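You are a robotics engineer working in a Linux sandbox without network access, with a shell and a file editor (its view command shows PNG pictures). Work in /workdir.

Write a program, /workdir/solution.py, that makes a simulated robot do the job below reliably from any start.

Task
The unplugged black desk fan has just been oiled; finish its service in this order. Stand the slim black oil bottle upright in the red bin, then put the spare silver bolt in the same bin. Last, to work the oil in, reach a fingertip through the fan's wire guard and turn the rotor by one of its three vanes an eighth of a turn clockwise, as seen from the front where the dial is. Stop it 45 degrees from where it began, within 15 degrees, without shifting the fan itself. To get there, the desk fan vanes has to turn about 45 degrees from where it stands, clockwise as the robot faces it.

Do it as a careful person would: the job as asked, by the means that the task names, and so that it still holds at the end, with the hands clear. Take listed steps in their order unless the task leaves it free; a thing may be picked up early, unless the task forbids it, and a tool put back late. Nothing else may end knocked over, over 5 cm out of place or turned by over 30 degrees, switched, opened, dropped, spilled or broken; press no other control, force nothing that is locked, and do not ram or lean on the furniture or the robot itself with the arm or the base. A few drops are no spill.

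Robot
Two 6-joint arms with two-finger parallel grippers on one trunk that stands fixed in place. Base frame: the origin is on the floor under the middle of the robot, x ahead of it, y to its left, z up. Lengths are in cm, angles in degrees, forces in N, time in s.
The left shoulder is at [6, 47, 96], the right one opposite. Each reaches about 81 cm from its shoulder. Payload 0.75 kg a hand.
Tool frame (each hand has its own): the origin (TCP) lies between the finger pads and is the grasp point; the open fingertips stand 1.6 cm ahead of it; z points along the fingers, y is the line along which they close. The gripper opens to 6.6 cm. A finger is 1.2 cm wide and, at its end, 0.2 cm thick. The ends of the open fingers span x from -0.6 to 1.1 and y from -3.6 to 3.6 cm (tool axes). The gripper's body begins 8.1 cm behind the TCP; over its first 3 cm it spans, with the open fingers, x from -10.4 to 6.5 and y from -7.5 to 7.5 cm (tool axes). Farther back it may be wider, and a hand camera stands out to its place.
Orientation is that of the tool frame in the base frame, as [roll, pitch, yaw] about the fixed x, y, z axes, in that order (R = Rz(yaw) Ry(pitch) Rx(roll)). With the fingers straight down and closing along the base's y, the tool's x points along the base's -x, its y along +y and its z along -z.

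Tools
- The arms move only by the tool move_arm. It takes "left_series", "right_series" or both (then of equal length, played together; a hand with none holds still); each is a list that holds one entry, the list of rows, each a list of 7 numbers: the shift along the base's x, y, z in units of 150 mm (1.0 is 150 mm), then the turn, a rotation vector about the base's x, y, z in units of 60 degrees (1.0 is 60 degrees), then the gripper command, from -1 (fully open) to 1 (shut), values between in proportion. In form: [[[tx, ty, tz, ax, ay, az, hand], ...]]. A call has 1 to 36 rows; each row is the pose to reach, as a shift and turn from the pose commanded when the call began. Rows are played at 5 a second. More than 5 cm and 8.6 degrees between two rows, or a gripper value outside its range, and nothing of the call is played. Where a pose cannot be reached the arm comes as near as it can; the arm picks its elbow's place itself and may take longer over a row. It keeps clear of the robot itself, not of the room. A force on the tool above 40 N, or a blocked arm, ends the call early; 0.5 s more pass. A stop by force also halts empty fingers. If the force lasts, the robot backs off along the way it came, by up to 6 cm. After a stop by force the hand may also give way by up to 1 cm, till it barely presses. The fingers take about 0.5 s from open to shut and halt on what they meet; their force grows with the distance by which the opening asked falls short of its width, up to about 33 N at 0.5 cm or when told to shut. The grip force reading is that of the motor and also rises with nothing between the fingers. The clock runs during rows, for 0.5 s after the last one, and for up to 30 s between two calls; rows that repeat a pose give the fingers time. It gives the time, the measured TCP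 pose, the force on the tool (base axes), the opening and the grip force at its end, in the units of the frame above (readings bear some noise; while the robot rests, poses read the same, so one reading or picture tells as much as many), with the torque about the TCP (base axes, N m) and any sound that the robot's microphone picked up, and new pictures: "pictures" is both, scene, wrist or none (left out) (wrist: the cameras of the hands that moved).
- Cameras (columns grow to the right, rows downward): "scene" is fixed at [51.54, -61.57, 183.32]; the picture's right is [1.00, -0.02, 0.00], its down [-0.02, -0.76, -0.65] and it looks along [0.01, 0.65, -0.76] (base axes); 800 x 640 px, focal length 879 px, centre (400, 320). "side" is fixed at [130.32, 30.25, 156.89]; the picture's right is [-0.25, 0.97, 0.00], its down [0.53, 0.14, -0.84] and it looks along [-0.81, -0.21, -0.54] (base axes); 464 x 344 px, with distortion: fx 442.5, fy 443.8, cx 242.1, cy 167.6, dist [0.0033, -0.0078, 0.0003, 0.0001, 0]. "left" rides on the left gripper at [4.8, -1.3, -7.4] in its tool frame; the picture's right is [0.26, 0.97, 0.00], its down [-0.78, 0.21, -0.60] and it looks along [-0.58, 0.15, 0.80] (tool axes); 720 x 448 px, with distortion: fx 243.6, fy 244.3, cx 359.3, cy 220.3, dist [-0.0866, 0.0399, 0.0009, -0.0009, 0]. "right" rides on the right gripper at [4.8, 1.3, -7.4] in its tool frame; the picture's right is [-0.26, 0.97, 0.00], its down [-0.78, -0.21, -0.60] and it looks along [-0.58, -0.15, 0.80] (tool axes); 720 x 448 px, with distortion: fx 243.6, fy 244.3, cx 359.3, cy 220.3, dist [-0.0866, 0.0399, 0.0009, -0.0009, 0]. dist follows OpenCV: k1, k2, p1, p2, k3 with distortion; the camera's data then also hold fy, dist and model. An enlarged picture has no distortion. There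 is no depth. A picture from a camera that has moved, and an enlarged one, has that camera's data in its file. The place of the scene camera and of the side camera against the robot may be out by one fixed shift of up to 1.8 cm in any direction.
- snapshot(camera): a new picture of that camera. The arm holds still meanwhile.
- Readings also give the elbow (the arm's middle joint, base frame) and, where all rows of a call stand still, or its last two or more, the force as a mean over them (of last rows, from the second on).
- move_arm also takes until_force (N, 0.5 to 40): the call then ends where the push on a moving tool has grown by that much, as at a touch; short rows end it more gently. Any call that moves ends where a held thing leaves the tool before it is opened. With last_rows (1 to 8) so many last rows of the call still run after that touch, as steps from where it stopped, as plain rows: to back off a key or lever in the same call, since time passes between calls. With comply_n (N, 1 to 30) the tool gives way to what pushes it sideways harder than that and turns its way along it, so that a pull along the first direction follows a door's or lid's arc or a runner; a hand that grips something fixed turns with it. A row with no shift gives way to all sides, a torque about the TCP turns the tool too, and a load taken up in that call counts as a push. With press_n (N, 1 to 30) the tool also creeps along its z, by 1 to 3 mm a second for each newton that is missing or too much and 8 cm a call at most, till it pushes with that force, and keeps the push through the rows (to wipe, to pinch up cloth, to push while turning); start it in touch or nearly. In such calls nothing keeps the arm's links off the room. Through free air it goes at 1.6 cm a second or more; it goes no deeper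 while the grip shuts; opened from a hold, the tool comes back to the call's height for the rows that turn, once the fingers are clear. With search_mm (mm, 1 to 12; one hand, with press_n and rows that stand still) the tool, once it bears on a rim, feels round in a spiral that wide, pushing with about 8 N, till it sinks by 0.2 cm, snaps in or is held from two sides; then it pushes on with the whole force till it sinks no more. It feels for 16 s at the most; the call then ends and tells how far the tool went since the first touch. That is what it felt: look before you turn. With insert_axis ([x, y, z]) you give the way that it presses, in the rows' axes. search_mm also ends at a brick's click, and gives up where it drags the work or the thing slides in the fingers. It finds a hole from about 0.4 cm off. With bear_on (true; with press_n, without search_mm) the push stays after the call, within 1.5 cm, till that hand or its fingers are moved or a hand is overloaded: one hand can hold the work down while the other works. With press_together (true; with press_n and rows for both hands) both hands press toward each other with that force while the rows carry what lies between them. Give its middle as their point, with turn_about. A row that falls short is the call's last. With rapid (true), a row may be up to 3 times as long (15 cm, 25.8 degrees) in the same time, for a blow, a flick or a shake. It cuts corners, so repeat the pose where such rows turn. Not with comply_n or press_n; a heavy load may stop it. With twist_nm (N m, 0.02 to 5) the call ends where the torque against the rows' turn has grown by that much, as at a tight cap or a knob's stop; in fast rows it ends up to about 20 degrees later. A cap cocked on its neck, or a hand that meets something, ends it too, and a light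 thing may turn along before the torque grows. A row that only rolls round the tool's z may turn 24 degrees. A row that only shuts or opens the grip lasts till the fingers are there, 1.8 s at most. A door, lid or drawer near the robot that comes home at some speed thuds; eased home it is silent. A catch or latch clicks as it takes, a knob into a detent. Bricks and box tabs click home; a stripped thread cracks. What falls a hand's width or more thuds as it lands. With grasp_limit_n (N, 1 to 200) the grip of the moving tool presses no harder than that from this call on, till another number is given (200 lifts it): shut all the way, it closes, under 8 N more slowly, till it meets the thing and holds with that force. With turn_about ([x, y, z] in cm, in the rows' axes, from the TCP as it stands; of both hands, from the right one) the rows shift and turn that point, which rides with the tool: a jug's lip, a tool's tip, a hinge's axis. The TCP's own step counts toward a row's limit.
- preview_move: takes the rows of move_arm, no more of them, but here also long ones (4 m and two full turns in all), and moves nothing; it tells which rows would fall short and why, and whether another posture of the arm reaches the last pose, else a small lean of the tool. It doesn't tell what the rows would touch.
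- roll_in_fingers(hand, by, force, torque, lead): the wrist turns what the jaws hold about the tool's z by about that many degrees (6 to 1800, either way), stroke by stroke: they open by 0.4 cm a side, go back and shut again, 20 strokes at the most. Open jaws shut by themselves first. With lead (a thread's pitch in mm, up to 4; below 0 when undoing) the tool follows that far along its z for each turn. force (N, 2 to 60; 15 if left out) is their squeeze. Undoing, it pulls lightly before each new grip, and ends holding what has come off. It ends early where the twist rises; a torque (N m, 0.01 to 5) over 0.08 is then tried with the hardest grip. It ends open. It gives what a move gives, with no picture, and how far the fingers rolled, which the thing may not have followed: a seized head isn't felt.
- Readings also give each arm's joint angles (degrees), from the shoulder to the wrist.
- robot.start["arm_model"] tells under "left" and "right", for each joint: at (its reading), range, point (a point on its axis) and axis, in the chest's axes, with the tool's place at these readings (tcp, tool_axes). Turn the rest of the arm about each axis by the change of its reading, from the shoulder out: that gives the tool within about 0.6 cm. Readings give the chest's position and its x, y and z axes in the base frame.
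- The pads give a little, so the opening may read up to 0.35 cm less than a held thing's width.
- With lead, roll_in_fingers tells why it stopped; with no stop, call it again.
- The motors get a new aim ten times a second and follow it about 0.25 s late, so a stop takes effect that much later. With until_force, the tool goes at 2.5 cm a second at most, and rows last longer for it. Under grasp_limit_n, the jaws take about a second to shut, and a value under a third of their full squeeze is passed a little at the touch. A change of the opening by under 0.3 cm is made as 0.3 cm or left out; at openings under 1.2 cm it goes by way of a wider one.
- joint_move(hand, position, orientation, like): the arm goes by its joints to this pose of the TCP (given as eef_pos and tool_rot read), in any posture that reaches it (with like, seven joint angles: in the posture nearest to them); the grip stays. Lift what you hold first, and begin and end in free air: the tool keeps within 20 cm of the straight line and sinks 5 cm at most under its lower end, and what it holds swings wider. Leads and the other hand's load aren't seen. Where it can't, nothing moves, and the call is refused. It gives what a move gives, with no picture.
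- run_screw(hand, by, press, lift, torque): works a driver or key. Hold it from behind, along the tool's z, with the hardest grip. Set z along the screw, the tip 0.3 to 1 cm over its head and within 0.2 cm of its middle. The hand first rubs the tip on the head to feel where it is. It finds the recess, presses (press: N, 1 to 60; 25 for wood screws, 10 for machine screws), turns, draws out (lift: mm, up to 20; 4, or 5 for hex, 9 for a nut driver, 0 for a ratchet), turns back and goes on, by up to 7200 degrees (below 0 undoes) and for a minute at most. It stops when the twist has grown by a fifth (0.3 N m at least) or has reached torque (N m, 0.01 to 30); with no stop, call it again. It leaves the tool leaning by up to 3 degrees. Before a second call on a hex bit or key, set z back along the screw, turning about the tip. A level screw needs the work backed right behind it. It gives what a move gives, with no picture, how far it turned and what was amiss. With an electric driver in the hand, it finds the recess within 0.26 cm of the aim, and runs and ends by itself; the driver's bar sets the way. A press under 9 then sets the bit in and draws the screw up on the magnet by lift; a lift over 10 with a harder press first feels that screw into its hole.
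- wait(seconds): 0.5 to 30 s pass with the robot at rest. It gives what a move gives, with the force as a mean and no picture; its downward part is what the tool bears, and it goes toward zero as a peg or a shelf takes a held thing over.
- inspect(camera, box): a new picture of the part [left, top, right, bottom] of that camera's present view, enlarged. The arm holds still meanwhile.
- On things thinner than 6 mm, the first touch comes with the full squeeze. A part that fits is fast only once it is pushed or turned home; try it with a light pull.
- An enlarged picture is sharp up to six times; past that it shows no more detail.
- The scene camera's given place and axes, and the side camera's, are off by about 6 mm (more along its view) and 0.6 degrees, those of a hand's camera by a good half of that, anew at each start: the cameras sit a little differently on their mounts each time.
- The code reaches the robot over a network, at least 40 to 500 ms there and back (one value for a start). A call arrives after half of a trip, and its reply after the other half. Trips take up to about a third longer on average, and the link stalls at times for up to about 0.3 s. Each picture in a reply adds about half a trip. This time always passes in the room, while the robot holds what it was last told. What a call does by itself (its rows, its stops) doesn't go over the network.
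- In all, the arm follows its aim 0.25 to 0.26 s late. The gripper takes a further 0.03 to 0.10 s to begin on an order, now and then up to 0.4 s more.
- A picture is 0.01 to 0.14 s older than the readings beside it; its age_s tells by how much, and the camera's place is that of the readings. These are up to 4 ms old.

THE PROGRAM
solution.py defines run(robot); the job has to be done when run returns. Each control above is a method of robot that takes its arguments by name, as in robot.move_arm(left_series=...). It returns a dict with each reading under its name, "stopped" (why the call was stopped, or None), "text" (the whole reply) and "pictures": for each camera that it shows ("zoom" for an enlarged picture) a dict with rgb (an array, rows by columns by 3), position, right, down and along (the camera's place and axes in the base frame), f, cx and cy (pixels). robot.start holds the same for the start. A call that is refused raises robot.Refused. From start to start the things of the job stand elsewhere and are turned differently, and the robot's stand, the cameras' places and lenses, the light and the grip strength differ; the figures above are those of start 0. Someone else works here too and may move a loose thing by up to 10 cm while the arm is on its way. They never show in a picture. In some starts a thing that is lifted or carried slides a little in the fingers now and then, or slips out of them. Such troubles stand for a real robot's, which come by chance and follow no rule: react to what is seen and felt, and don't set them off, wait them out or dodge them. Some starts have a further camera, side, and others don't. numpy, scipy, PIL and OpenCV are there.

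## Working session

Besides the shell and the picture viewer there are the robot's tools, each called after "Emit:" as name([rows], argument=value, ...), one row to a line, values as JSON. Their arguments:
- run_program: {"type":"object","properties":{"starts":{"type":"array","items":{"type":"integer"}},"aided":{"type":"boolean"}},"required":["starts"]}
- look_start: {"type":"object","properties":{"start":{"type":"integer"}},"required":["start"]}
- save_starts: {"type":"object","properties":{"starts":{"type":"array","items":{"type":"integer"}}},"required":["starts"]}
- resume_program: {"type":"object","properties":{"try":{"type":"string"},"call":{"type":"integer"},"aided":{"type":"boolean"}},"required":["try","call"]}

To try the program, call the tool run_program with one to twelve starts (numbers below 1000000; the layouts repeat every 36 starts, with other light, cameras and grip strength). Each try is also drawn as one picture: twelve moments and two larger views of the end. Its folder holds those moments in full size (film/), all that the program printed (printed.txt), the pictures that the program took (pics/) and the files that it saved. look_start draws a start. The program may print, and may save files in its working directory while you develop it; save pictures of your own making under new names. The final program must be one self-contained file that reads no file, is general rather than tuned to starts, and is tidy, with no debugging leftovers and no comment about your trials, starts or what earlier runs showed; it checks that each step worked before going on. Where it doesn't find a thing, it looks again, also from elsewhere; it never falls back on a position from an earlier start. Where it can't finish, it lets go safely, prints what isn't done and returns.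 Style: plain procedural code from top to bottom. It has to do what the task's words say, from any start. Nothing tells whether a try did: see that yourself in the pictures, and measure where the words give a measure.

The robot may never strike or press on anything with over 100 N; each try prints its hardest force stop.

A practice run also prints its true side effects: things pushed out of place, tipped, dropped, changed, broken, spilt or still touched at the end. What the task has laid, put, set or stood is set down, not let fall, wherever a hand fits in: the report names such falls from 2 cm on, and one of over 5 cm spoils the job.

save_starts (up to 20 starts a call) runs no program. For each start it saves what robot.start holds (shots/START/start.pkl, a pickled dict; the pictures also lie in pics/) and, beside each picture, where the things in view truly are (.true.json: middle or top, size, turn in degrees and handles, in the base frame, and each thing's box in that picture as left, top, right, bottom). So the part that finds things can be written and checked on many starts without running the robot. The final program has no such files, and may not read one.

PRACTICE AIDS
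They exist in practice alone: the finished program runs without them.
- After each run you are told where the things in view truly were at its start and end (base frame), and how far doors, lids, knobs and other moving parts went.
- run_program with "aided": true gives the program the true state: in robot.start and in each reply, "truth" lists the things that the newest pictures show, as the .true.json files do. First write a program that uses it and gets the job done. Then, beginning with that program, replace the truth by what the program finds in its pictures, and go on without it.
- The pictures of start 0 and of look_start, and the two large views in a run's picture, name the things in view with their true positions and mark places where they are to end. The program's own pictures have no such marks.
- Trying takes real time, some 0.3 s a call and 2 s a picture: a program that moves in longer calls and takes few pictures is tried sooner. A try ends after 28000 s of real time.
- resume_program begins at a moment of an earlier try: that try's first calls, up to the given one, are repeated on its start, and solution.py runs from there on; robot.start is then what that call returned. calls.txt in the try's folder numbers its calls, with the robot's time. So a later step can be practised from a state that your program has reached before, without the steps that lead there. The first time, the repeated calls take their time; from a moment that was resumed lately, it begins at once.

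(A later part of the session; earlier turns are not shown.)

```bash
cd /workdir; cat src/d_fan* src/e_things*
```

```text
# ---------------------------------------------------------------- the fan
# Its frame lies in the middle of the guard's rim, with x along the shaft, away from the dial.
# Angles round the shaft count anticlockwise from the right, as seen from the front.

WIRE_PITCH = 7.5
VANE = 34  # The angle from a vane's middle to its edges.


def outward(a):
    return np.stack([0 * np.asarray(a), -cosd(a), sind(a)], -1)


def guard_edges():
    """Badge, middle ring, rim and wires: points, tangents, facing, weights and half widths."""
    parts = []
    a = np.arange(0, 360, 2.5)
    for x, r, half, facing, weight in ((-4.38, 3.9, 0, (-1, 0), 1), (-3.76, 8.34, 0, (-1, 0.15), 2),
                                       (0, 13.06, 0.3, (-0.6, 1), 2)):
        parts.append((x * X + r * outward(a), outward(a + 90), unit(facing[0] * X + facing[1] * outward(a)),
                      np.full(len(a), weight), half * (-1) ** np.arange(len(a))))
    wire = [(-4.18, 4.1), (-3.67, 8.39), (-3.49, 9.77), (-3.14, 10.76), (-2.32, 11.72), (-1.46, 12.27), (-0.49, 12.6)]
    a = np.arange(0, 360, WIRE_PITCH)
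    for first, second, count in zip(wire, wire[1:], (4, 1, 1, 1, 1, 1)):
        for (x, r), (dx, dr) in zip(*segment(first, second, count)):
            parts.append((x * X + r * outward(a), dx * X + dr * outward(a), dx * outward(a) - dr * X,
                          np.full(len(a), 1.4 if count == 1 else 1), 0 * a))
    return joined(parts)


def fit_guard(view, fan, pivot, spread, blurs, starts):
    """The fan's pose in a picture, from a guess that is right to 'spread' (degrees about the pivot, cm)."""
    points, tangents, facing, weights, half = guard_edges()
    points, tangents = points @ fan[1].T + fan[0], tangents @ fan[1].T
    to_eye = unit(view["position"] - points)
    weights = weights * np.clip(((facing @ fan[1].T * to_eye).sum(1) + 0.05) / 0.3, 0, 1)
    points = points + half[:, None] * unit(np.cross(tangents, to_eye))
    middle = np.array(view["rgb"].shape[1::-1]) / 2
    seen = (weights > 0) & (np.abs(project(view, points) - middle) < middle + 20).all(1) & (to_eye @ view["along"] < -0.3)
    if seen.sum() < 30:
        return fan, 0
    points, tangents, weights = points[seen] - pivot, tangents[seen], weights[seen]

    def model(x):
        return points @ turn(x[:3]).T + pivot + x[3:], tangents @ turn(x[:3]).T, weights

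    x, score = fit_edges(view, model, np.repeat(spread, 3), blurs, starts, view.get("free", 1))
    return (turn(x[:3]) @ (fan[0] - pivot) + pivot + x[3:], turn(x[:3]) @ fan[1]), score


def find_guard(view, fan, pivot):
    """The same from a rough guess."""
    fan, _ = fit_guard(view, fan, pivot, (4, 2), (14, 9, 5, 3), 700)
    return fit_guard(view, fan, fan[0], (3, 0.7), (4, 2.5, 1.5, 1), 300)


def vane_angle(view, fan):
    """Where a vane's middle stands, from -60 to 60 degrees, and how much darker it is inside the vanes' edges than outside."""
    trials = np.arange(-60, 60.0)
    side, past, r = np.mgrid[-1:2:2, -7.5:8:1, 6.5:10.6:0.5].reshape(3, -1)
    points = 1.9 * side[:, None] * X + r[:, None] * outward(trials[:, None, None] + np.c_[[0, 120, 240]] + side * (VANE + past))
    dark = -np.log(cv2.medianBlur(view["rgb"].mean(2).astype(np.float32), 5) + 15)
    dark[view["free"] == 0] = np.nan
    values = np.ma.masked_invalid(sample(dark, project(view, placed(points, *fan))))
    contrast = (values[..., past < 0].mean(2) - values[..., past > 0].mean(2)).mean(1).filled(0)
    return trials[np.argmax(contrast)], contrast.max()


# ---------------------------------------------------------------- finding the things
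# Bottle and bolt have their frames in their middles, with z toward cap and head.
# The frames of the bin and of the fan's foot lie on the table.

TABLE, TABLE_FRONT = 85.0, 48.5
BIN = np.array([5.7, 7.95, 5.9])
BIN_MOUTH = BIN * [(1, -1, 1), (1, 1, 1), (-1, 1, 1), (-1, -1, 1), (1, -1, 0.53), (-1, -1, 0.53)]
BIN_HULL = np.r_[BIN_MOUTH, BIN_MOUTH * (1, 1, 0)]
BOTTLE_HULL = np.concatenate([r * heading(np.arange(0, 360, 45)) + h * Z for h, r in ((-6.7, 2), (3.5, 2), (6.7, 1.1))])
LYING = about(Y, 90)


def turned_outline(profile, spacing):
    """Edges of a round thing that is seen from its x side: points, and the normals of the two faces at each."""
    parts = []
    for (h0, r0), (h1, r1) in zip(profile, profile[1:]):
        for a in (-90, 90):
            points, _ = segment(r0 * heading(a) + h0 * Z, r1 * heading(a) + h1 * Z, int((h1 - h0) / spacing + 0.5))
            parts.append((points, *(0 * points + heading(a + k) for k in (-45, 45))))
    for (h, r), end in ((profile[0], -Z), (profile[-1], Z)):
        ring = heading(np.arange(0, 360, 360 / (2 * np.ceil(4 * r / spacing + 1))))
        parts.append((r * ring + h * Z, ring, 0 * ring + end))
    return joined(parts)


def bin_outline():
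    """The same for the bin, whose last wall is lower."""
    corners = np.array([(1, -1, 0), (1, 1, 0), (-1, 1, 0), (-1, -1, 0)]) * BIN
    faces, parts = np.array([X, Y, -X, -Y]), []
    for k, height in enumerate((BIN[2], BIN[2], BIN[2], 3.15)):
        a, b = corners[k - 4], corners[k - 3]
        for first, second, other in ((a, b, -Z), (a + height * Z, b + height * Z, Z), (a, a + BIN[2] * Z, faces[k - 1])):
            points, _ = segment(first, second, int(norm(second - first) / 1.4))
            parts.append((points, 0 * points + faces[k], 0 * points + other))
    return joined(parts)


def bolt_outline():
    """The same for the parts of the bolt that shine: the ridge of the shank and the top of the head. Here x is up."""
    parts = []
    for first, second, count, normal in (((0.3, 0.36, -2.8), (0.3, 0.36, 2.1), 7, Y), ((0.3, 0, -2.9), (0.3, 0.2, -2.9), 2, -Z),
                                         ((0.85, 0.5, 2.35), (0.85, 0.5, 2.8), 2, Y), ((0.85, 0, 2.9), (0.85, 0.4, 2.9), 2, Z)):
        points, _ = segment(first, second, count)
        parts += [(points * mirror, *(0 * points + normal * mirror + k * X for k in (-99, 99))) for mirror in (1, 1 - 2 * Y)]
    return joined(parts)


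# For each thing: its outline, the colour inside, the colour that must not be outside, and how far off to probe.
SHAPES = {
    "bottle": (turned_outline([(-6.5, 1.75), (2.5, 1.75), (3.5, 1.55), (4.8, 0.93), (6.5, 0.93)], 0.7),
               "black", "black", (0.12, 0.35, 0.9)),
    "bolt": (bolt_outline(), "silver", "foreign", (0.15, 0.36)),
    "bolt in bin": (bolt_outline(), "light", "light", (0.15, 0.36)),
    "bin": (bin_outline(), "red", "red", (0.2, 0.6, 1.6)),
    "foot": (turned_outline([(0, 10.2), (0.8, 10.2)], 2.5), "black", "black", (0.2, 0.7, 2.0))}


def sample(image, pixels):
    """Values of an image at pixels; not a number outside it."""
    flat = (pixels.reshape(len(pixels), -1, 2) - 0.5).astype(np.float32)
    values = cv2.remap(image, flat, None, cv2.INTER_LINEAR, borderValue=[np.nan] * 4)
    return values.reshape(*pixels.shape[:-1], *image.shape[2:])


def colour_maps(view):
    """How black, red and silver each pixel is, judged against the colour of the table."""
    if "colours" not in view:
        image = cv2.GaussianBlur(view["rgb"].astype(np.float32), (0, 0), 0.7)
        image[view.get("free", 1) == 0] = np.nan
        grid = np.mgrid[TABLE_FRONT:75:0.5, -45:35:0.5, TABLE:TABLE + 1].reshape(3, 1, -1).transpose(1, 2, 0)
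        top = sample(image, project(view, grid))[0]
        top = top[top[:, 0] < 1.3 * top[:, 1]]
        bright = top[np.argsort(top[:, 1])][len(top) * 6 // 10:len(top) * 9 // 10]
        r, g, b = np.moveaxis(image / (np.median(bright, 0) if len(bright) else 150), -1, 0).astype(np.float32)
        red = np.clip(((r - g) / (r + g + 0.1) - 0.08) / 0.35, 0, 1)
        black = np.clip((1 - np.sqrt(np.maximum(r, g))) / 0.6, 0, 1) * (1 - 0.7 * red * red)
        silver = np.clip(((r + b) / 2 - g - np.abs(r - b) / 6) / 0.1, 0, 1) * np.clip(3 * g - 1, 0, 1) * np.clip(2 - 2.5 * red, 0, 1)
        view["colours"] = dict(red=red, black=black, silver=silver, light=np.clip(2 * g - 0.6, 0, 1),
                               foreign=np.maximum(np.maximum(silver, red), 2 * black - 0.8))
    return view["colours"]


def outline_score(view, name, p, R):
    """For many poses, by how much the thing's colour is stronger inside its outline than outside, less a threshold."""
    (points, first, second), *colours, depths = SHAPES[name]
    if name != "bin":
        side = unit(np.cross(R[..., 2], Z if "bolt" in name else view["position"] - p) + 1e-9)
        R = np.stack([np.cross(side, R[..., 2]), side, R[..., 2]], -1)
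    eye = np.einsum("nk,nkj->nj", view["position"] - p, R)
    rim = (eye @ first.T - (points * first).sum(1)) * (eye @ second.T - (points * second).sum(1)) < 0
    share = rim / rim.sum(1, keepdims=True).clip(1)
    steps = np.multiply.outer(depths, unit(first + second))
    inside, outside = (sample(colour_maps(view)[colour], project(view, placed(probes.reshape(-1, 3), p, R)))
                       for colour, probes in zip(colours, (points - steps, points + steps)))
    contrast = (inside - outside).reshape(len(p), len(depths), -1)
    seen = (np.isfinite(contrast).mean(1) * share).sum(1)
    return (np.nan_to_num(contrast - 0.2).mean(1) * share).sum(1) - np.maximum(0.4 - seen, 0)


def fit_thing(view, name, pose, span, count):
    """The best pose within 'span' (x and y, z, turn about z, tilt) of a guess, and its score."""
    def poses(x):
        return pose[0] + x[:, :3], turn(x[:, [4, 5, 5]] * [1, 1, 0]) @ about(Z, x[:, 3]) @ pose[1]

    def cost(x):
        return (x / span) ** 2 @ [0.005, 0.005, 0.015, 0.005, 0.015, 0.015] - outline_score(view, name, *poses(x))

    def shine(x):
        core = project(view, placed(np.outer([-2, 0, 2], Z), *poses(x)) + 0.3 * Z)
        return np.nan_to_num(sample(colour_maps(view)[SHAPES[name][1]], core)).sum(1)

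    span = np.r_[np.broadcast_to(span[0], 2), span[1:], span[-1]]
    x, least = search(cost, np.zeros(6), span, count, promise=shine if "bolt" in name else None)
    return tuple(v[0] for v in poses(x[None])), -least


def covered(view, points):
    """The pixels inside the outline round some points."""
    hull = np.zeros(view["rgb"].shape[:2], np.uint8)
    return cv2.fillConvexPoly(hull, cv2.convexHull(project(view, points).astype(np.int32)), 1) > 0


def unhidden(view, world, name):
    """A view less what the bottle and the bin's walls may hide of a thing."""
    hidden = False
    if name != "bottle" and "bottle" in world:
        hidden = covered(view, placed(BOTTLE_HULL, *world["bottle"]))
    if name in RODS and "bin" in world:
        mouth, whole = (covered(view, placed(corners, *world["bin"])) for corners in (BIN_MOUTH, BIN_HULL))
        hidden = hidden | (~mouth & (whole | (name == "bolt")) if in_bin(world, name) else whole & (name == "bolt"))
    return {**view, "colours": {k: np.where(hidden, np.float32("nan"), v) for k, v in colour_maps(view).items()}}


def levelled(name, pose):
    """The pose as it would be at rest on a level table, and how high its origin then lies."""
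    R = pose[1]
    if name in RODS and R[2, 2] < 0.7:
        return (pose[0], about(Z, angle(R[1, 2], R[0, 2])) @ LYING), RODS[name]["radius"]
    return (pose[0], about(Z, angle(R[1, 0], R[0, 0]))), STANDING if name == "bottle" else 0


def in_bin(world, name):
    return {name, "bin"} <= set(world) and (np.abs((world[name][0] - world["bin"][0]) @ world["bin"][1]) < BIN)[:2].all()


def refit(view, world, name, span, count=800):
    """Fit a thing again near where it is thought to be."""
    shape = "bolt in bin" if name == "bolt" and in_bin(world, name) else name
    return fit_thing(unhidden(view, world, name), shape, levelled(name, world[name])[0], span, count)
```

```bash
cd /workdir; cat src/f_plan* src/g_look* src/h_true*
```

```text
# ---------------------------------------------------------------- planning
# 'world' holds the pose of each thing that has been found. A 'hold' is a thing's middle and axis in the tool frame,
# and a 'load' is the name of a held thing with its hold.

RODS = {"bottle": dict(radius=1.75, half=5.2, grip=(0.3, 0, 0.2), along=(0.2, 0.5), opening=(5.2, 6.6), slope=50,
                       widths=(2.7, 3.9), slide=2, rise=0, looks=(14, 6), near=0.04, easy=1.0),
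        "bolt": dict(radius=0.85, half=2.2, grip=(0.32, 0, 0.85), along=(-0.3, 0.9), opening=(2.4, 3.4), slope=24,
                     widths=(0.5, 2.1), slide=0, rise=3, looks=(10, 4.5), near=0.1, easy=1.6)}
ABOVE, HOVER = 9.5, 2.5
LEFT_REACH = -33  # The heading along which the left hand comes into the bin; the bottle has to leave that way free.
STANDING = 6.5
BLOCKED = 5
FOOT_TO_RIM = np.array([-3.6, 0, 26.5])
OTHER_HAND = {"left": (35, -20, 121), "right": (36, 20, 124)}  # Where it rests while this one works.

# Balls (x, y, z, radius) that fill a finger, counted from its pad, and the rest of the hand.
FINGER_BALLS = np.array([(0.3, 0.2, 1.1, 0.5), (-0.35, 0.65, -0.5, 0.55), (0.7, 0.65, -0.5, 0.55), (-0.8, 1.2, -2.5, 0.9),
                         (0.8, 1.2, -2.5, 0.9), (-1.3, 1.8, -5, 1.3), (0.3, 1.8, -5, 1.3), (2, 1.8, -5, 1.3),
                         (0, 2, -7.5, 2.2), (0, 1.9, -10, 2.5)])
HAND_BALLS = np.array([(0, 0, -11, 4), (0, 0, -15, 3.6), (0, 0, -20, 3.6), (-5, 0, -12, 2), (-8.6, 0, -11.3, 3),
                       (5, 0, -8.3, 1.9)])


def box_distance(a, b):
    return np.hypot(np.maximum(a, 0), np.maximum(b, 0)) + np.minimum(np.maximum(a, b), 0)


def distance(name, pose, points):
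    """How far points are from a thing; the foot stands for the whole fan."""
    x, y, z = np.moveaxis((points - pose[0]) @ pose[1], -1, 0)
    if name == "bin":
        wall = box_distance(np.abs(x) - BIN[0] + 0.15, np.abs(y) - BIN[1] + 0.15)
        return box_distance(np.abs(wall) - 0.15, z - BIN[2])
    if name == "foot":
        guard = box_distance(np.abs(x - FOOT_TO_RIM[0]) - 1.5, np.hypot(y, z - FOOT_TO_RIM[2]) - 10.5) - 3
        columns = [box_distance(np.hypot(x - at, y) - r, z - h) for at, r, h in ((0, 10.3, 1.5), (-6.3, 3.5, 5.7), (6, 7, 34))]
        return np.min([guard] + columns, 0)
    return np.sqrt(x * x + y * y + np.maximum(np.abs(z) - RODS[name]["half"], 0) ** 2) - RODS[name]["radius"]


def tight(room):
    """Falls from 1 toward 0 as room grows, and is BLOCKED or more where next to none is left."""
    return np.where(room > 0.2, np.exp(-np.abs(room)), BLOCKED + 1 - room)


def strain(arm, world, q, opening, load=None, landing=False, care=1):
    """How near the arm, and its load, come to limits and things; more 'care' asks for more room."""
    elbow, wrist, p, R = linkage(arm, q)
    finger = FINGER_BALLS + [0, opening / 2, 0, 0]
    balls = np.r_[finger, finger * [1, -1, 1, 1], HAND_BALLS]
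    centres = [placed(balls[:, :3], p, R), wrist[..., None, :] + np.c_[[0.2, 0.4, 0.65]] * (elbow - wrist)[..., None, :]]
    radii, may_land = np.r_[balls[:, 3], 3.6, 3.6, 3], np.r_[balls[:, 2] > -1, 0, 0, 0]
    if load:
        rod, (middle, axis) = RODS[load["name"]], load["hold"]
        centres.append(placed(middle[..., None, :] + np.c_[np.linspace(-1, 1, 5)] * rod["half"] * axis[..., None, :], p, R))
        radii, may_land = np.r_[radii, [rod["radius"]] * 5], np.r_[may_land, [1] * 5]
    centres = np.concatenate(centres, -2)
    total = tight(joint_margin(arm, q) / 9)
    total += tight((centres[..., 2] - radii - TABLE + 4 * landing * may_land).min(-1) / 0.8 / care)
    total += tight((norm(centres - OTHER_HAND[arm["hand"]]) - 11 - radii).min(-1) / 0.7 / care)
    for name, scale in (("foot", 1.3), ("bin", 0.8), ("bottle", 0.9), ("bolt", 0.7)):
        if name in world:
            total += tight((distance(name, world[name], centres) - radii).min(-1) / scale / care)
    return total


def without(world, name):
    return {key: value for key, value in world.items() if key != name}


def apply(R, v):
    return (R @ v[..., None])[..., 0]


def aimed(arm, point, out, side, spin):
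    """A tool rotation: leaning from straight down, away from the shoulder and sideways, then spun about the fingers."""
    to_point = point - arm["shoulder"]
    lean = turn(np.stack([side, -out, 0 * out], -1))
    return about(Z, angle(to_point[..., 1], to_point[..., 0])) @ lean @ about(Y, 180) @ about(Z, spin)


def taking(arm, name, middle, axis, along, *aim):
    """The tool pose that closes the fingers squarely on a thing, 'along' from its middle, and the hold that gives."""
    R = aimed(arm, middle, *aim)
    closing = unit(np.cross(R[..., 2], axis) + 1e-9)
    closing = closing * np.where((closing * R[..., 1]).sum(-1, keepdims=True) < 0, -1, 1)
    R = np.stack([np.cross(closing, R[..., 2]), closing, R[..., 2]], -1)
    held_axis = apply(np.swapaxes(R, -1, -2), axis)
    hold = RODS[name]["grip"] - along[..., None] * held_axis, held_axis
    return (middle - apply(R, hold[0]), R), hold


def leaving(arm, world, name, hold, in_bin, u, v, gap, *aim):
    """The tool pose that leaves a thing at (u, v) in the bin or on the table; its middle and axis, and its fall to rest."""
    p, frame = (world["bin"][0] + 0.3 * Z, world["bin"][1]) if in_bin else (TABLE * Z, np.eye(3))
    point, up = p + np.stack([u, v, 0 * u], -1) @ frame.T, frame[:, 2]
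    R = aimed(arm, point, *aim)
    axis = apply(R, hold[1])
    if name == "bottle":
        R = turn(unit(np.cross(axis, up) + 1e-9) * np.degrees(np.arccos((axis @ up).clip(-1, 1)))[..., None]) @ R
        axis, rest, fall = 0 * axis + up, STANDING, 0 * gap
    else:
        rest, fall = RODS[name]["radius"], gap + 2.3 * np.abs(axis @ up)
    middle = point + (rest + fall)[..., None] * up
    return (middle - apply(R, hold[0]), R), middle, axis, fall


def backed(name, pose, far):
    """A tool pose on the way to or from a thing: along the fingers for the bottle, steeply for the bolt."""
    return pose[0] + np.multiply.outer(far, unit(RODS[name]["rise"] * Z - pose[1][..., 2])), pose[1]


def station_cost(arm, world, name, pose, hold, takes):
    """How tight it is to take a thing or leave it at a tool pose, and to come and go with it and without."""
    R, rod = pose[1], RODS[name]
    empty = inverse(arm, *backed(name, pose, [0, 2.5, 5, 8, 12]))
    laden = inverse(arm, *raised(pose, [0, HOVER, 5.5, ABOVE]))
    cost = np.r_[strain(arm, world, empty, rod["opening"][takes], landing=True),
                 strain(arm, world, laden, rod["widths"][1], dict(name=name, hold=hold), landing=True)].max(0)
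    if takes:
        slope = np.degrees(np.arccos(-R[..., 2, 2].clip(-1, 1)))
        cost += 2.5 * R[..., 2, 1] ** 2 + 0.1 * (slope / rod["slope"]) ** 3 + tight((0.95 - np.abs(hold[1][:, 2])) / 0.03)
        cost += tight((hold[1][:, 2] < 0.3) * 9.0) * (name == "bottle")
    return cost


def swing_cost(arm, name, hold, first, last):
    """How far the joints have to go between two postures, and how far the bottle would tip on that way."""
    R = linkage(arm, first + np.reshape([0.25, 0.5, 0.75], (3, 1, 1)) * (last - first))[3]
    tipping = 1 - apply(R, hold[1])[..., 2].mean(0)
    return 0.2 * (np.abs(last - first).max(-1) / 180) ** 2 + 3 * tipping * (name == "bottle")


def plan_carry(arm, world, name, partner=None, hold=None):
    """Choose a hold, unless one is given, and a spot: in the bin, or on the table where the partner arm can take over."""
    others, rod = without(world, name), RODS[name]
    grip = [rod["along"], (30, 50), (0, 50), (0, 180)]
    spot = [(0, 4.2), (0, 6.4), (1.4, 1.4)] if partner is None else [(TABLE_FRONT + 8, 5), (0, 18), (0, 0)]
    middle, span = np.array(grip + spot + grip[1:] + grip).T

    def cost(x):
        total, held, taken = 0, hold, arm["pose"]
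        if hold is None:
            taken, held = taking(arm, name, world[name][0], world[name][1][:, 2], *x.T[:4])
            total += station_cost(arm, others, name, taken, held, True) + 0.02 * (x[:, 0] - rod["along"][0]) ** 2
            total += 0.05 * rod["slide"] * x[:, 0]
        pose, place, axis, fall = leaving(arm, world, name, held, partner is None, *x.T[4:10])
        total += station_cost(arm, others, name, pose, held, False) + 0.25 * fall ** 2 + 0.1 * x[:, 6]
        total += swing_cost(arm, name, held, inverse(arm, *taken), inverse(arm, *pose))
        if partner is not None:
            if name == "bolt":
                place, axis = place - fall[:, None] * Z, unit(axis * [1, 1, 0] + 1e-9)
            total += station_cost(partner, others, name, *taking(partner, name, place, axis, *x.T[10:]), True)
            total += 0.5 * tight((place[:, 0] - TABLE_FRONT - 2.5) / 1.5) + 0.15 * fall ** 2
        elif name == "bottle":
            entry = inverse(arm, *raised(leaving(arm, world, name, held, True, *0 * x.T[4:7], *x.T[7:10])[0], [HOVER, ABOVE]))
            total += 0.5 * strain(arm, others, entry, rod["widths"][1], dict(name=name, hold=held)).max(0)
            beyond = (place - world["bin"][0]) @ heading(LEFT_REACH)
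            total += 0.4 - 0.1 * norm(x[:, 4:6]) - 0.03 * beyond + 0.12 * np.exp(-beyond / 1.6)
        return total

    x, least = search(cost, middle, span, 4000, 70)
    return dict(name=name, arm=arm, partner=partner, x=x, cost=least)


def roomy(arm, world, q, load):
    """The cost of a place in free air. An empty hand is to stay high. A load is to stay low and over the table,
    with room to slide in the fingers, and the bottle upright."""
    opening = max(arm["width"], arm["opening"])
    p, R = linkage(arm, q)[2:]
    if load is None:
        return strain(arm, world, q, opening, care=2.5) + 0.1 * np.maximum(TABLE + 17 - p[..., 2], 0)
    name, (middle, axis) = load["name"], load["hold"]
    cost = strain(arm, world, q, opening, dict(name=name, hold=(middle - RODS[name]["slide"] * axis, axis)), care=2.5)
    middle, axis = p + R @ middle, R @ axis
    cost += 0.2 * np.maximum(TABLE_FRONT + 4 - middle[..., 0], 0) + 0.05 * (middle[..., 2] - TABLE)
    return cost + 2 * (1 - axis[..., 2]) * (name == "bottle")


def plan_way(arm, world, goal, load):
    """Joint angles along a bowed way to the goal."""
    share = np.linspace(0, 1, 25)[1:, None, None]

    def path(bow):
        return arm["q"] + share * (goal - arm["q"]) + 4 * share * (1 - share) * bow

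    def cost(bow):
        return roomy(arm, world, path(bow), load).mean(0) + 1e-4 * (bow ** 2).sum(1)

    return path(search(cost, np.zeros(6), np.minimum(np.abs(goal - arm["q"]).max(), [25, 30, 30, 40, 40, 40]), 200, 15)[0])[:, 0]


# ---------------------------------------------------------------- looking and travelling

SEEN = {"bin": 0.3, "foot": 0.09, "bottle": 0.25, "bolt": 0.25}  # The least score at which a thing counts as seen.

# Places from which a hand camera surveys the table: position, heading, tilt and spin. The first is the arm's rest.
LOOKOUTS = {"left": [(38, 19, 115, -35, 26, 0), (52, 17, 111, -35, 42, 160), (45, 3, 112, -48, 20, 0)],
            "right": [(38, -19, 113, 15, 34, 0), (47, -20, 109, 30, 45, -160), (42, -34, 112, 25, 15, 0)]}


def travel(robot, arm, world, goal, load=None):
    """Go round the things to a posture. With a load it goes in legs, and ends where the load gives way in the fingers."""
    width = arm["width"]
    for _ in range(3):
        for leg in np.array_split(plan_way(arm, world, goal, load), 3 if load else 1):
            ran = play(robot, arm, leg)
            if load and abs(arm["width"] - width) > 0.5:
                return False
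            if not ran:
                break
        if ran:
            return True
    return False


def stand_off(robot, arm, world, place):
    """Take the open hand to a lookout."""
    goal = inverse(arm, np.array(place[:3], float), about(Z, place[3]) @ about(Y, 180 - place[4]) @ about(Z, place[5]))
    if np.abs(goal - arm["q"]).max() > 4:
        travel(robot, arm, world, goal)
    if arm["opening"] < OPEN:
        play(robot, arm, [arm["q"]], opening=OPEN, hold=2)


def fixed_views(robot, shifts):
    """New pictures of the fixed cameras, each with the shift that brings it into line with the arms."""
    return [{**carried(robot.snapshot(camera=camera)["pictures"][camera], shift, np.eye(3)), "name": camera}
            for camera, shift in shifts.items()]


def near(reach, yaw):
    """The span in which to search for a thing that rests on the table."""
    return reach, 0.3, yaw, 0.3


def on_table(name, pose):
    (p, R), height = levelled(name, pose)
    return np.r_[p[:2], TABLE + height], np.eye(3) if name == "foot" else R


def agreed_fit(views, world, name):
    """Fit a thing in each view. The pose on which the fits agree, and their joint score.
    The fixed cameras are brought into line by the bin, so its place is taken from the first view that shows it well."""
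    fits = [(pose, score) for pose, score in (refit(view, world, name, near(3.5, 12)) for view in views) if score > 0]
    if not fits:
        return None, 0
    places, scores = np.array([pose[0] for pose, _ in fits]), np.array([score for _, score in fits])
    groups = scores * (norm(places - places[:, None]) < (5 if name == "bin" else 1.8))
    weights = groups[np.argmax(groups.sum(1))]
    p, R = fits[np.argmax(weights > weights.sum() / (len(views) + 2))][0]
    return (p if name == "bin" else np.average(places, 0, weights), R), weights.sum()


def likelihood(world, name, pose, last):
    """Things mostly stay where they last were, and seldom leave the bin."""
    if last is None:
        return 1
    if norm(pose[0] - last[0]) < 2:
        return 1.4
    return 0.6 if in_bin({**world, name: last}, name) and not in_bin({**world, name: pose}, name) else 1


def find(views, world, name, last=None):
    """Look for a thing all over the table; the pose that the views together support best, or None."""
    guesses = {"bin": [(0, np.eye(3), 180, 6000)], "foot": [(0, np.eye(3), 1, 3000)], "bolt": [(0.85, LYING, 180, 20000)],
               "bottle": [(STANDING, np.eye(3), 1, 6000), (1.75, LYING, 180, 8000)]}[name]
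    candidates = []
    for view in views:
        for height, R, yaw, count in guesses:
            guess = np.array([62, -5, TABLE + height]), R
            candidates.append(fit_thing(unhidden(view, world, name), name, guess, near((16, 38), yaw), count))
        if last is not None:
            candidates.append(refit(view, {**world, name: on_table(name, last)}, name, near(4, 20)))
        if name == "bolt" and "bin" in world:
            inside = {**world, name: (world["bin"][0] + 1.1 * Z, LYING)}
            candidates.append(refit(view, inside, name, near(7, 180), 4000))
    best, most, tried = None, SEEN[name], []
    for pose, score in sorted(candidates, key=lambda candidate: -candidate[1]):
        if score < 0.03 or any(norm(pose[0] - p) < 3 for p in tried):
            continue
        tried.append(pose[0])
        for flip in (0, 180) if name in RODS and pose[1][2, 2] < 0.7 else (0,):
            fit, support = agreed_fit(views, {**world, name: (pose[0], about(Z, flip) @ pose[1])}, name)
            if support and support * likelihood(world, name, fit, last) > most:
                best, most = fit, support * likelihood(world, name, fit, last)
    return best and on_table(name, best)


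def locate(views, world, shifts):
    """The things that the views show. The bin serves to bring the fixed cameras into line with the first view."""
    found = {}
    for name in ("bin", "foot", "bottle", "bolt"):
        pose = find(views, found, name, world.get(name))
        if pose is not None:
            found[name] = pose
        for k, view in enumerate(views):
            if pose is not None and name == "bin" and "name" in view:
                fit, score = refit(view, found, name, near(4, 12))
                shift = (pose[0] - fit[0]) * (score > 0.35)
                views[k], shifts[view["name"]] = carried(view, shift, np.eye(3)), shifts[view["name"]] + shift
    return found


def survey(robot, arms, shifts, world):
    """Find the things anew with all cameras. While one is missing, look from other places as well.
    A bolt that was laid in the bin and shows nowhere else lies hidden behind the wall or the bottle."""
    views = []
    for k in range(3):
        for hand, arm in arms.items():
            stand_off(robot, arm, world, LOOKOUTS[hand][k])
        views = [look(robot, arm) for arm in arms.values()] + (views or fixed_views(robot, shifts))
        found = locate(views, world, shifts)
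        world.update(found)
        if len(found) == 4:
            break
    for hand, arm in arms.items():
        stand_off(robot, arm, world, LOOKOUTS[hand][0])
    for name in set(world) - set(found) - ({"bolt"} if in_bin(world, "bolt") else set()):
        del world[name]


# ---------------------------------------------------------------- calibrating the arms on the fan's guard
# The errors are nine for each arm (six joints and the shoulder's place) and three for the fan (x, y and its turn).

ERROR_SIZES = np.array([2, 0.5, 0.5, 5, 2.5, 3, 1, 0.6, 1] * 2 + [4, 4, 3])
ARM_ERRORS = {"left": slice(0, 9), "right": slice(9, 18)}

# Places from which a hand camera looks at the guard, in unlike postures. Headings count from the way to the fan.
GUARD_VIEWS = {"left": [(32, 3, 108, 45, 85, 70), (46, 4, 124, 25, 85, -150), (47, 2, 123, -5, 75, 10),
                        (46, 6, 105, -50, 65, -65), (46, 4, 110, -55, 100, -90)],
               "right": [(47, -23, 113, 20, 25, 15), (47, -47, 112, 15, 70, 115), (47, -19, 120, 65, 90, 95),
                         (47, -33, 124, -35, 85, 145), (46, -14, 109, -10, 90, 125)]}


def expected_guard(sight, errors):
    """The guard's pose in the tool frame, if the readings have these errors."""
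    error = errors[ARM_ERRORS[sight["arm"]["hand"]]]
    p, R = linkage(sight["arm"], sight["q"] + error[:6])[2:]
    return (sight["rim"] + errors[18:] * [1, 1, 0] - p - error[6:]) @ R, R.T @ about(Z, errors[20])


def misfit(sight, errors, with_roll=True):
    """How far the guard is seen from where it is expected, in units of the usual scatter."""
    p, R = expected_guard(sight, errors)
    twist = turn_vector(R.T @ sight["guard"][1])
    return np.r_[(sight["guard"][0] - p) / 0.2, with_roll * wrap(twist[0], WIRE_PITCH) / 0.8, twist[1:] / 1.2]


def explain_sights(sights):
    """The errors that account for the sights of the guard, or None if too few of them agree."""
    errors, agreed = 0 * ERROR_SIZES, []
    for pivot_share in (1, 0, 0.5, 1):
        for k, sight in enumerate(sights):
            if k not in agreed:
                guess = expected_guard(sight, errors)
                pivot = guess[0] + pivot_share * (sight["view"]["position"] - guess[0])
                guard, score = find_guard(sight["view"], guess, pivot)
                if score > sight["score"]:
                    sight.update(guard=guard, score=score)
        clear = [k for k, sight in enumerate(sights) if sight["score"] > 0.3]
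        for with_roll in (False, True):
            errors = least_squares(lambda x: np.concatenate([misfit(sights[k], x, with_roll) for k in clear] + [x / ERROR_SIZES]),
                                   errors, loss="cauchy" if with_roll else "soft_l1", f_scale=2).x
        agreed = [k for k in clear if norm(misfit(sights[k], errors)) < 6]
        if len(agreed) == len(sights):
            break
    hands = [sights[k]["arm"]["hand"] for k in agreed]
    return errors if min(map(hands.count, ARM_ERRORS)) >= 3 else None


def calibrate_arms(robot, arms, world):
    """Correct both arms' readings, so that they and the fan agree. False if the guard was not seen well enough."""
    rim, sights = world["foot"][0] + FOOT_TO_RIM, []
    for hand, arm in arms.items():
        for x, y, z, facing, tilt, spin in GUARD_VIEWS[hand]:
            stand_off(robot, arm, world, (x, y, z, facing + angle(rim[1] - y, rim[0] - x), tilt, spin))
            sights.append(dict(view=take_picture(robot, arm), q=arm["q"], arm=arm, rim=rim, score=0))
        stand_off(robot, arm, world, LOOKOUTS[hand][0])
    errors = explain_sights(sights)
    if errors is None:
        return False
    for hand, arm in arms.items():
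        joints, shift = np.split(errors[ARM_ERRORS[hand]], [6])
        arm.update(offset=joints, shift=shift, shoulder=arm["shoulder"] + shift, q=arm["q"] + joints, aim=arm["aim"] + joints)
        arm["pose"] = linkage(arm, arm["q"])[2:]
    return True
```

```bash
cd /workdir; cat src/i_carry*
```

```text
# ---------------------------------------------------------------- bottle and bolt

def holding(arm, name):
    low, high = RODS[name]["widths"]
    return low < arm["width"] < high


def touch_down(robot, arm, pose, low):
    """Creep down toward a height over a pose. Returns the height at which the hand is held up, or None."""
    heights, stops, held_up = [arm["pose"][0][2] - pose[0][2]], 0, False
    for aim in np.linspace(heights[0], low, int(abs(heights[0] - low) / 0.4) + 2)[1:]:
        stops += not play(robot, arm, [inverse(arm, *raised(pose, aim))], learn=0)
        heights.append(arm["pose"][0][2] - pose[0][2])
        held_up = stops > 1 or (heights[-1] > aim + 1 and heights[-3:][0] - heights[-1] < 0.25)
        if held_up:
            break
    play(robot, arm, [arm["q"]], learn=0, ease=True)
    return heights[-1] if held_up else None


def pinch_low(robot, arm, pose):
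    """Narrow the fingers at a pose on the table. A leaning hand sinks meanwhile, so that its lower fingertip stays down."""
    width = arm["width"]
    for opening, final in ((2.2, 2.2), (1.5, 0.8)):
        sink = 0.45 + abs(pose[1][2, 1]) * (width - final) / 2
        play(robot, arm, [inverse(arm, *raised(pose, -sink))], opening=opening, hold=1, learn=0)


def let_go(robot, arm, name):
    """Open a little and draw back."""
    play(robot, arm, [arm["q"]], opening=max(arm["opening"], RODS[name]["opening"][0]), hold=3, learn=0)
    pose = arm["pose"]
    move(robot, arm, backed(name, pose, 4), step=0.7, learn=0)
    move(robot, arm, backed(name, pose, 12), step=1.5)


def held_pose(arm, hold):
    p, R = arm["pose"]
    side = unit(np.cross(Y, hold[1]))
    return p + R @ hold[0], R @ np.column_stack([side, np.cross(hold[1], side), hold[1]])


def hold_of(arm, pose):
    """The hold on a thing at a pose, once the fingers have centred it."""
    p, R = arm["pose"]
    return R.T @ (pose[0] - p) * [1, 0, 1], unit(R.T @ pose[1][:, 2] * [1, 0, 1])


def route(plan):
    return plan["name"], plan["arm"]["hand"], plan["partner"] and plan["partner"]["hand"]


def choose_plan(arms, world, name, tried):
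    """The best way to the bin: straight there if that is easy, else by way of a spot where the other arm takes over."""
    def burden(plan):
        return plan["cost"] + tried.count(route(plan))

    plans = [plan_carry(arm, world, name) for arm in arms.values()]
    for arm, partner in (("right", "left"), ("left", "left"), ("left", "right")):
        if min(map(burden, plans)) > (RODS[name]["easy"] if arm == "right" else BLOCKED):
            plans.append(plan_carry(arms[arm], world, name, arms[partner]))
    return min((plan for plan in plans if plan["cost"] < BLOCKED), key=burden, default=None)


def still_there(robot, arm, world, name):
    """Find a thing more exactly with the hand's camera. False if it is no longer where it was."""
    pose, score = refit(look(robot, arm), world, name, near(2.5, 20), 1500)
    if score < RODS[name]["near"] or norm(pose[0] - world[name][0]) > 2:
        return False
    world[name] = on_table(name, pose)
    return True


def pick_up(robot, plan, world, name):
    """Close in on a thing look by look, grip it and lift it. Returns the load, or None."""
    arm, rod = plan["arm"], RODS[name]

    def grip_pose():
        return taking(arm, name, world[name][0], world[name][1][:, 2], *plan["x"][:4])[0]

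    far, close = rod["looks"]
    if not (travel(robot, arm, world, inverse(arm, *backed(name, grip_pose(), far))) and still_there(robot, arm, world, name)):
        return None
    ready = (move(robot, arm, backed(name, grip_pose(), close), step=1.2, opening=rod["opening"][1])
             and still_there(robot, arm, world, name)
             and move(robot, arm, backed(name, grip_pose(), 2), step=0.7))
    if ready and name == "bolt":
        height = touch_down(robot, arm, grip_pose(), -2) or 0
        ready = height < 0.7 + abs(arm["pose"][1][2, 1]) * arm["width"] / 2
        if ready:
            pinch_low(robot, arm, raised(grip_pose(), height))
    elif ready:
        ready = move(robot, arm, grip_pose(), step=0.5)
    if ready:
        load = dict(name=name, hold=hold_of(arm, world[name]))
        play(robot, arm, [arm["q"]], opening=0, hold=3, learn=0)
        if holding(arm, name):
            move(robot, arm, raised(arm["pose"], 3), step=0.7, learn=0)
        if holding(arm, name):
            return load
    let_go(robot, arm, name)
    return None


def watch(robot, arms, shifts, arm):
    """What the other hand's camera and the fixed ones see of a hand at work."""
    return [look(robot, other) for other in arms.values() if other is not arm] + fixed_views(robot, shifts)


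def bin_moved(views, shifts, world):
    """Whether the bin now stands elsewhere; if so, its new pose is noted."""
    pose = find(views, {}, "bin", world["bin"])
    if pose is None:
        return False
    swing = wrap(turn_vector(pose[1] @ world["bin"][1].T)[2], 180)
    if norm(pose[0] - world["bin"][0]) < 1.2 and abs(swing) < 7:
        return False
    world.update(locate(views, world, shifts))
    return True


def still_held(robot, arm, load):
    """Whether the load is still in the fingers. A bottle that has slid down to its cap is noted as hanging that low."""
    name, axis = load["name"], load["hold"][1]
    if not holding(arm, name):
        take_reading(arm, robot.wait(seconds=1))
    if name == "bottle" and 0.5 < arm["width"] < RODS[name]["widths"][0]:
        load["hold"] = RODS[name]["grip"] - 5.6 * axis, axis
    return arm["width"] > 0.5


def put_down(robot, arms, shifts, plan, world, load):
    """Carry the load to its spot and set it down. If the bin will not take it, it goes on the table."""
    arm, name = plan["arm"], load["name"]
    for partner in [plan["partner"]] * 4 + [arm] * 2:
        world.pop(name, None)
        plan = plan_carry(arm, world, name, partner, load["hold"])
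        if plan["cost"] > BLOCKED and partner is not arm:
            continue
        spot = leaving(arm, world, name, load["hold"], partner is None, *plan["x"][4:10])[0]
        there = travel(robot, arm, world, inverse(arm, *raised(spot, ABOVE if partner is None else 4)), load)
        if not still_held(robot, arm, load):
            return
        if not there or partner is None and bin_moved(watch(robot, arms, shifts, arm), shifts, world):
            continue
        height = touch_down(robot, arm, spot, -3 - plan["x"][6] if name == "bottle" or partner else -1)
        if height is None or height < 2.5 or partner is not None:
            break
        move(robot, arm, raised(spot, ABOVE), step=0.8, learn=0)
    else:
        touch_down(robot, arm, arm["pose"], -15)
    world[name] = held_pose(arm, load["hold"])
    let_go(robot, arm, name)


def is_put_away(world, name):
    return in_bin(world, name) and (name == "bolt" or world[name][1][2, 2] > 0.9)


def fill_bin(robot, arms, shifts, world):
    """Bring first the bottle, then the bolt into the bin, and see after each carry how the things stand."""
    tried = []
    while True:
        survey(robot, arms, shifts, world)
        name = "bolt" if is_put_away(world, "bottle") else "bottle"
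        if is_put_away(world, name):
            return
        for needed, words in (("bin", "red bin"), ("foot", "fan"), (name, name)):
            if needed not in world:
                raise Trouble("no camera shows the " + words)
        if len(tried) == 16:
            raise Trouble("the %s is still not in the bin after many tries" % name)
        plan = choose_plan(arms, world, name, tried)
        if plan is None:
            raise Trouble("neither arm has room to bring the %s to the bin" % name)
        tried.append(route(plan))
        load = pick_up(robot, plan, world, name)
        if load is not None:
            put_down(robot, arms, shifts, plan, world, load)
```

```bash
cd /workdir; cat src/j_rotor* src/z_run*
```

```text
# ---------------------------------------------------------------- the rotor
# One finger of the open hand goes in flat through the guard's shoulder, between its front and its rim.

TIP = np.array([0.37, 3.37, 1.61])
FINGER = np.array([0, -sind(14.7), cosd(14.7)])
ACROSS = np.cross(FINGER, X)
DEEP, SHALLOW = 2.55, 2.15  # The fingertip eases out as it sweeps, so that it does not bear on the vane's slope.
WANTED = 45
# Angles from a vane's middle at which the finger goes in and at which it pushes: clockwise on the vane's slope,
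# and anticlockwise against its edge.
ONWARD, BACK = (12, -11), (-42, -36)


def upright(fan):
    """The fan's pose without the roll about its shaft, which the like wires leave open."""
    return fan[0], fan[1] @ about(X, -angle(fan[1][2, 1], fan[1][2, 2]))


def reaching(fan, a, depth):
    """The tool pose that has the fingertip 'depth' inside the guard at angle a, in the middle of the slightly
    twelve-sided gap. The wrist trails: clear of the table low down, and within reach high up."""
    p, frame = upright(fan)
    gap = -2.77 * X + (11.76 + 0.12 * cosd(12 * a)) * outward(a)
    x, z = -outward(a + 90), unit(X - outward(a))
    R = np.column_stack([x, np.cross(z, x), z]) @ about(ACROSS, np.interp(a, (-50, 0, 12, 36), (15, 0, 0, -25)))
    return p + frame @ (gap + R @ (depth * FINGER - TIP)), frame @ R


def face_fan(robot, arms, shifts, world):
    """Look at the fan from the front. Returns its pose and the angle of a vane."""
    for offset, facing in (((-31, -4, 1.5), 15), ((-34, -9, -3), 25), ((-28, 3, 5), 0)):
        if "foot" in world:
            guess = world["foot"][0] + FOOT_TO_RIM
            stand_off(robot, arms["right"], world, (*(guess + offset), facing, 34, 0))
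            view = look(robot, arms["right"])
            fan, score = find_guard(view, (guess, np.eye(3)), guess)
            vane, contrast = vane_angle(view, upright(fan))
            if score > 0.25 and contrast > 0.25:
                return fan, vane
        survey(robot, arms, shifts, world)
    raise Trouble("the fan's guard and vanes cannot be made out")


def track_guard(robot, arm, fan, depth):
    """The fan's pose in a new picture of the hand, searched the wider the farther the finger still is from it."""
    view, tip = look(robot, arm), arm["pose"][0] + arm["pose"][1] @ TIP
    if depth < -2:
        return fit_guard(view, fan, tip, (2, 0.7), (6, 3, 2, 1.3), 300)
    return fit_guard(view, fan, tip, (0.8, 0.25), (3, 2, 1.3), 30)


def shortfall(arm, goal):
    """How far the fingertip is from where a tool pose would have it, in that pose's axes."""
    return (goal[0] - arm["pose"][0] - arm["pose"][1] @ TIP) @ goal[1] + TIP


def stroke(robot, arm, world, fan, first, last):
    """Put the fingertip through the guard at one angle, sweep it to another, and draw it out backwards.
    It is steered clear of the gap's walls, and never forced much deeper than it has got."""
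    sense = np.sign(last - first)
    way = [(first, depth) for depth in (-3, -1.3, 0, 1)] + [(first + 2 * sense, 1.8)]
    way += list(np.linspace((first + 4 * sense, DEEP), (last, SHALLOW), int(abs(last - first) / 6) + 2))
    a, depth, steer = first, -7, 0
    ran = (travel(robot, arm, world, inverse(arm, *reaching(fan, a, -14)))
           and move(robot, arm, reaching(fan, a, depth), step=1))
    for next_a, next_depth in way:
        found, score = track_guard(robot, arm, fan, depth) if ran else (fan, 0)
        if score < 0.2:
            break
        if depth > 2:
            next_depth = min(next_depth, depth + 0.3 - shortfall(arm, reaching(found, a, depth)) @ FINGER)
        fan, a, depth = found, next_a, next_depth
        p, R = goal = reaching(fan, a, depth)
        ran = move(robot, arm, (p + steer * R @ ACROSS, R), step=1 if depth < 1.5 else 0.5, learn=0.7 * (depth < 0.5))
        ran = ran and (depth < -2 or shortfall(arm, goal) @ FINGER < 0.7)
        if depth > 0.5:
            steer = np.clip(steer + 0.6 * shortfall(arm, goal) @ ACROSS, -0.4, 0.4)
    for out, back in ((1.6, 4), (0.8, 5), (-1, 5), (-4, 8), (-12, 12)):
        if out < depth:
            found, score = track_guard(robot, arm, fan, depth) if depth > 0 else (fan, 0)
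            fan, a, depth = found if score > 0.2 else fan, a - sense * min(back, abs(a - first)), out
            move(robot, arm, reaching(fan, a, depth), step=0.5 if depth > -2 else 1.5, learn=0)


def turn_rotor(robot, arms, shifts, world):
    """Turn the rotor clockwise, with further strokes if the view from the front shows that it fell short or ran on."""
    before, start = face_fan(robot, arms, shifts, world)
    arm, fan, turned = arms["right"], before, 0
    for _ in range(5):
        enter, push = ONWARD if turned < WANTED else BACK
        strokes = [(vane - turned + enter, vane - WANTED + push) for vane in start + np.array([-120, 0, 120])]
        costs = [max(strain(arm, without(world, "foot"), inverse(arm, *reaching(fan, a, depth)), OPEN)
                     for a, depth in ((first, -14), (first, DEEP), (last, SHALLOW))) for first, last in strokes]
        if min(costs) > BLOCKED:
            break
        stroke(robot, arm, world, fan, *strokes[np.argmin(costs)])
        fan, now = face_fan(robot, arms, shifts, world)
        turned = wrap(start - now - WANTED, 120) + WANTED
        if abs(turned - WANTED) < 10:
            break
    if abs(turned - WANTED) > 13:
        raise Trouble("the rotor has turned by %.0f degrees" % turned)
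    if norm(fan[0] - before[0]) > 1.5:
        raise Trouble("the fan has shifted")
    return turned


# ---------------------------------------------------------------- the job

def get_ready(robot, arms, shifts, world):
    """Find the hand cameras' places and the fan, and calibrate the arms on it."""
    pictures = robot.start["pictures"]
    for hand, arm in arms.items():
        find_mount(arm, pictures[hand])
    world.update(locate([{**pictures[camera], "name": camera} for camera in shifts], world, shifts))
    for _ in range(3):
        if "foot" in world and calibrate_arms(robot, arms, world):
            return
        survey(robot, arms, shifts, world)
    raise Trouble("the fan's guard cannot be made out")


def run(robot):
    arms = {hand: make_arm(robot.start, hand) for hand in ("left", "right")}
    shifts = {camera: np.zeros(3) for camera in ("scene", "side") if camera in robot.start["pictures"]}
    world = {}
    try:
        get_ready(robot, arms, shifts, world)
        fill_bin(robot, arms, shifts, world)
        turned = turn_rotor(robot, arms, shifts, world)
        print("Done: bottle and bolt are in the bin, and the rotor has turned by %.0f degrees." % turned)
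    except (Trouble, robot.Refused) as trouble:
        steps = ["the %s into the bin" % name for name in RODS if not is_put_away(world, name)] + ["the rotor's turn"]
        print("Not done: %s; %s." % (", ".join(steps), trouble))
```

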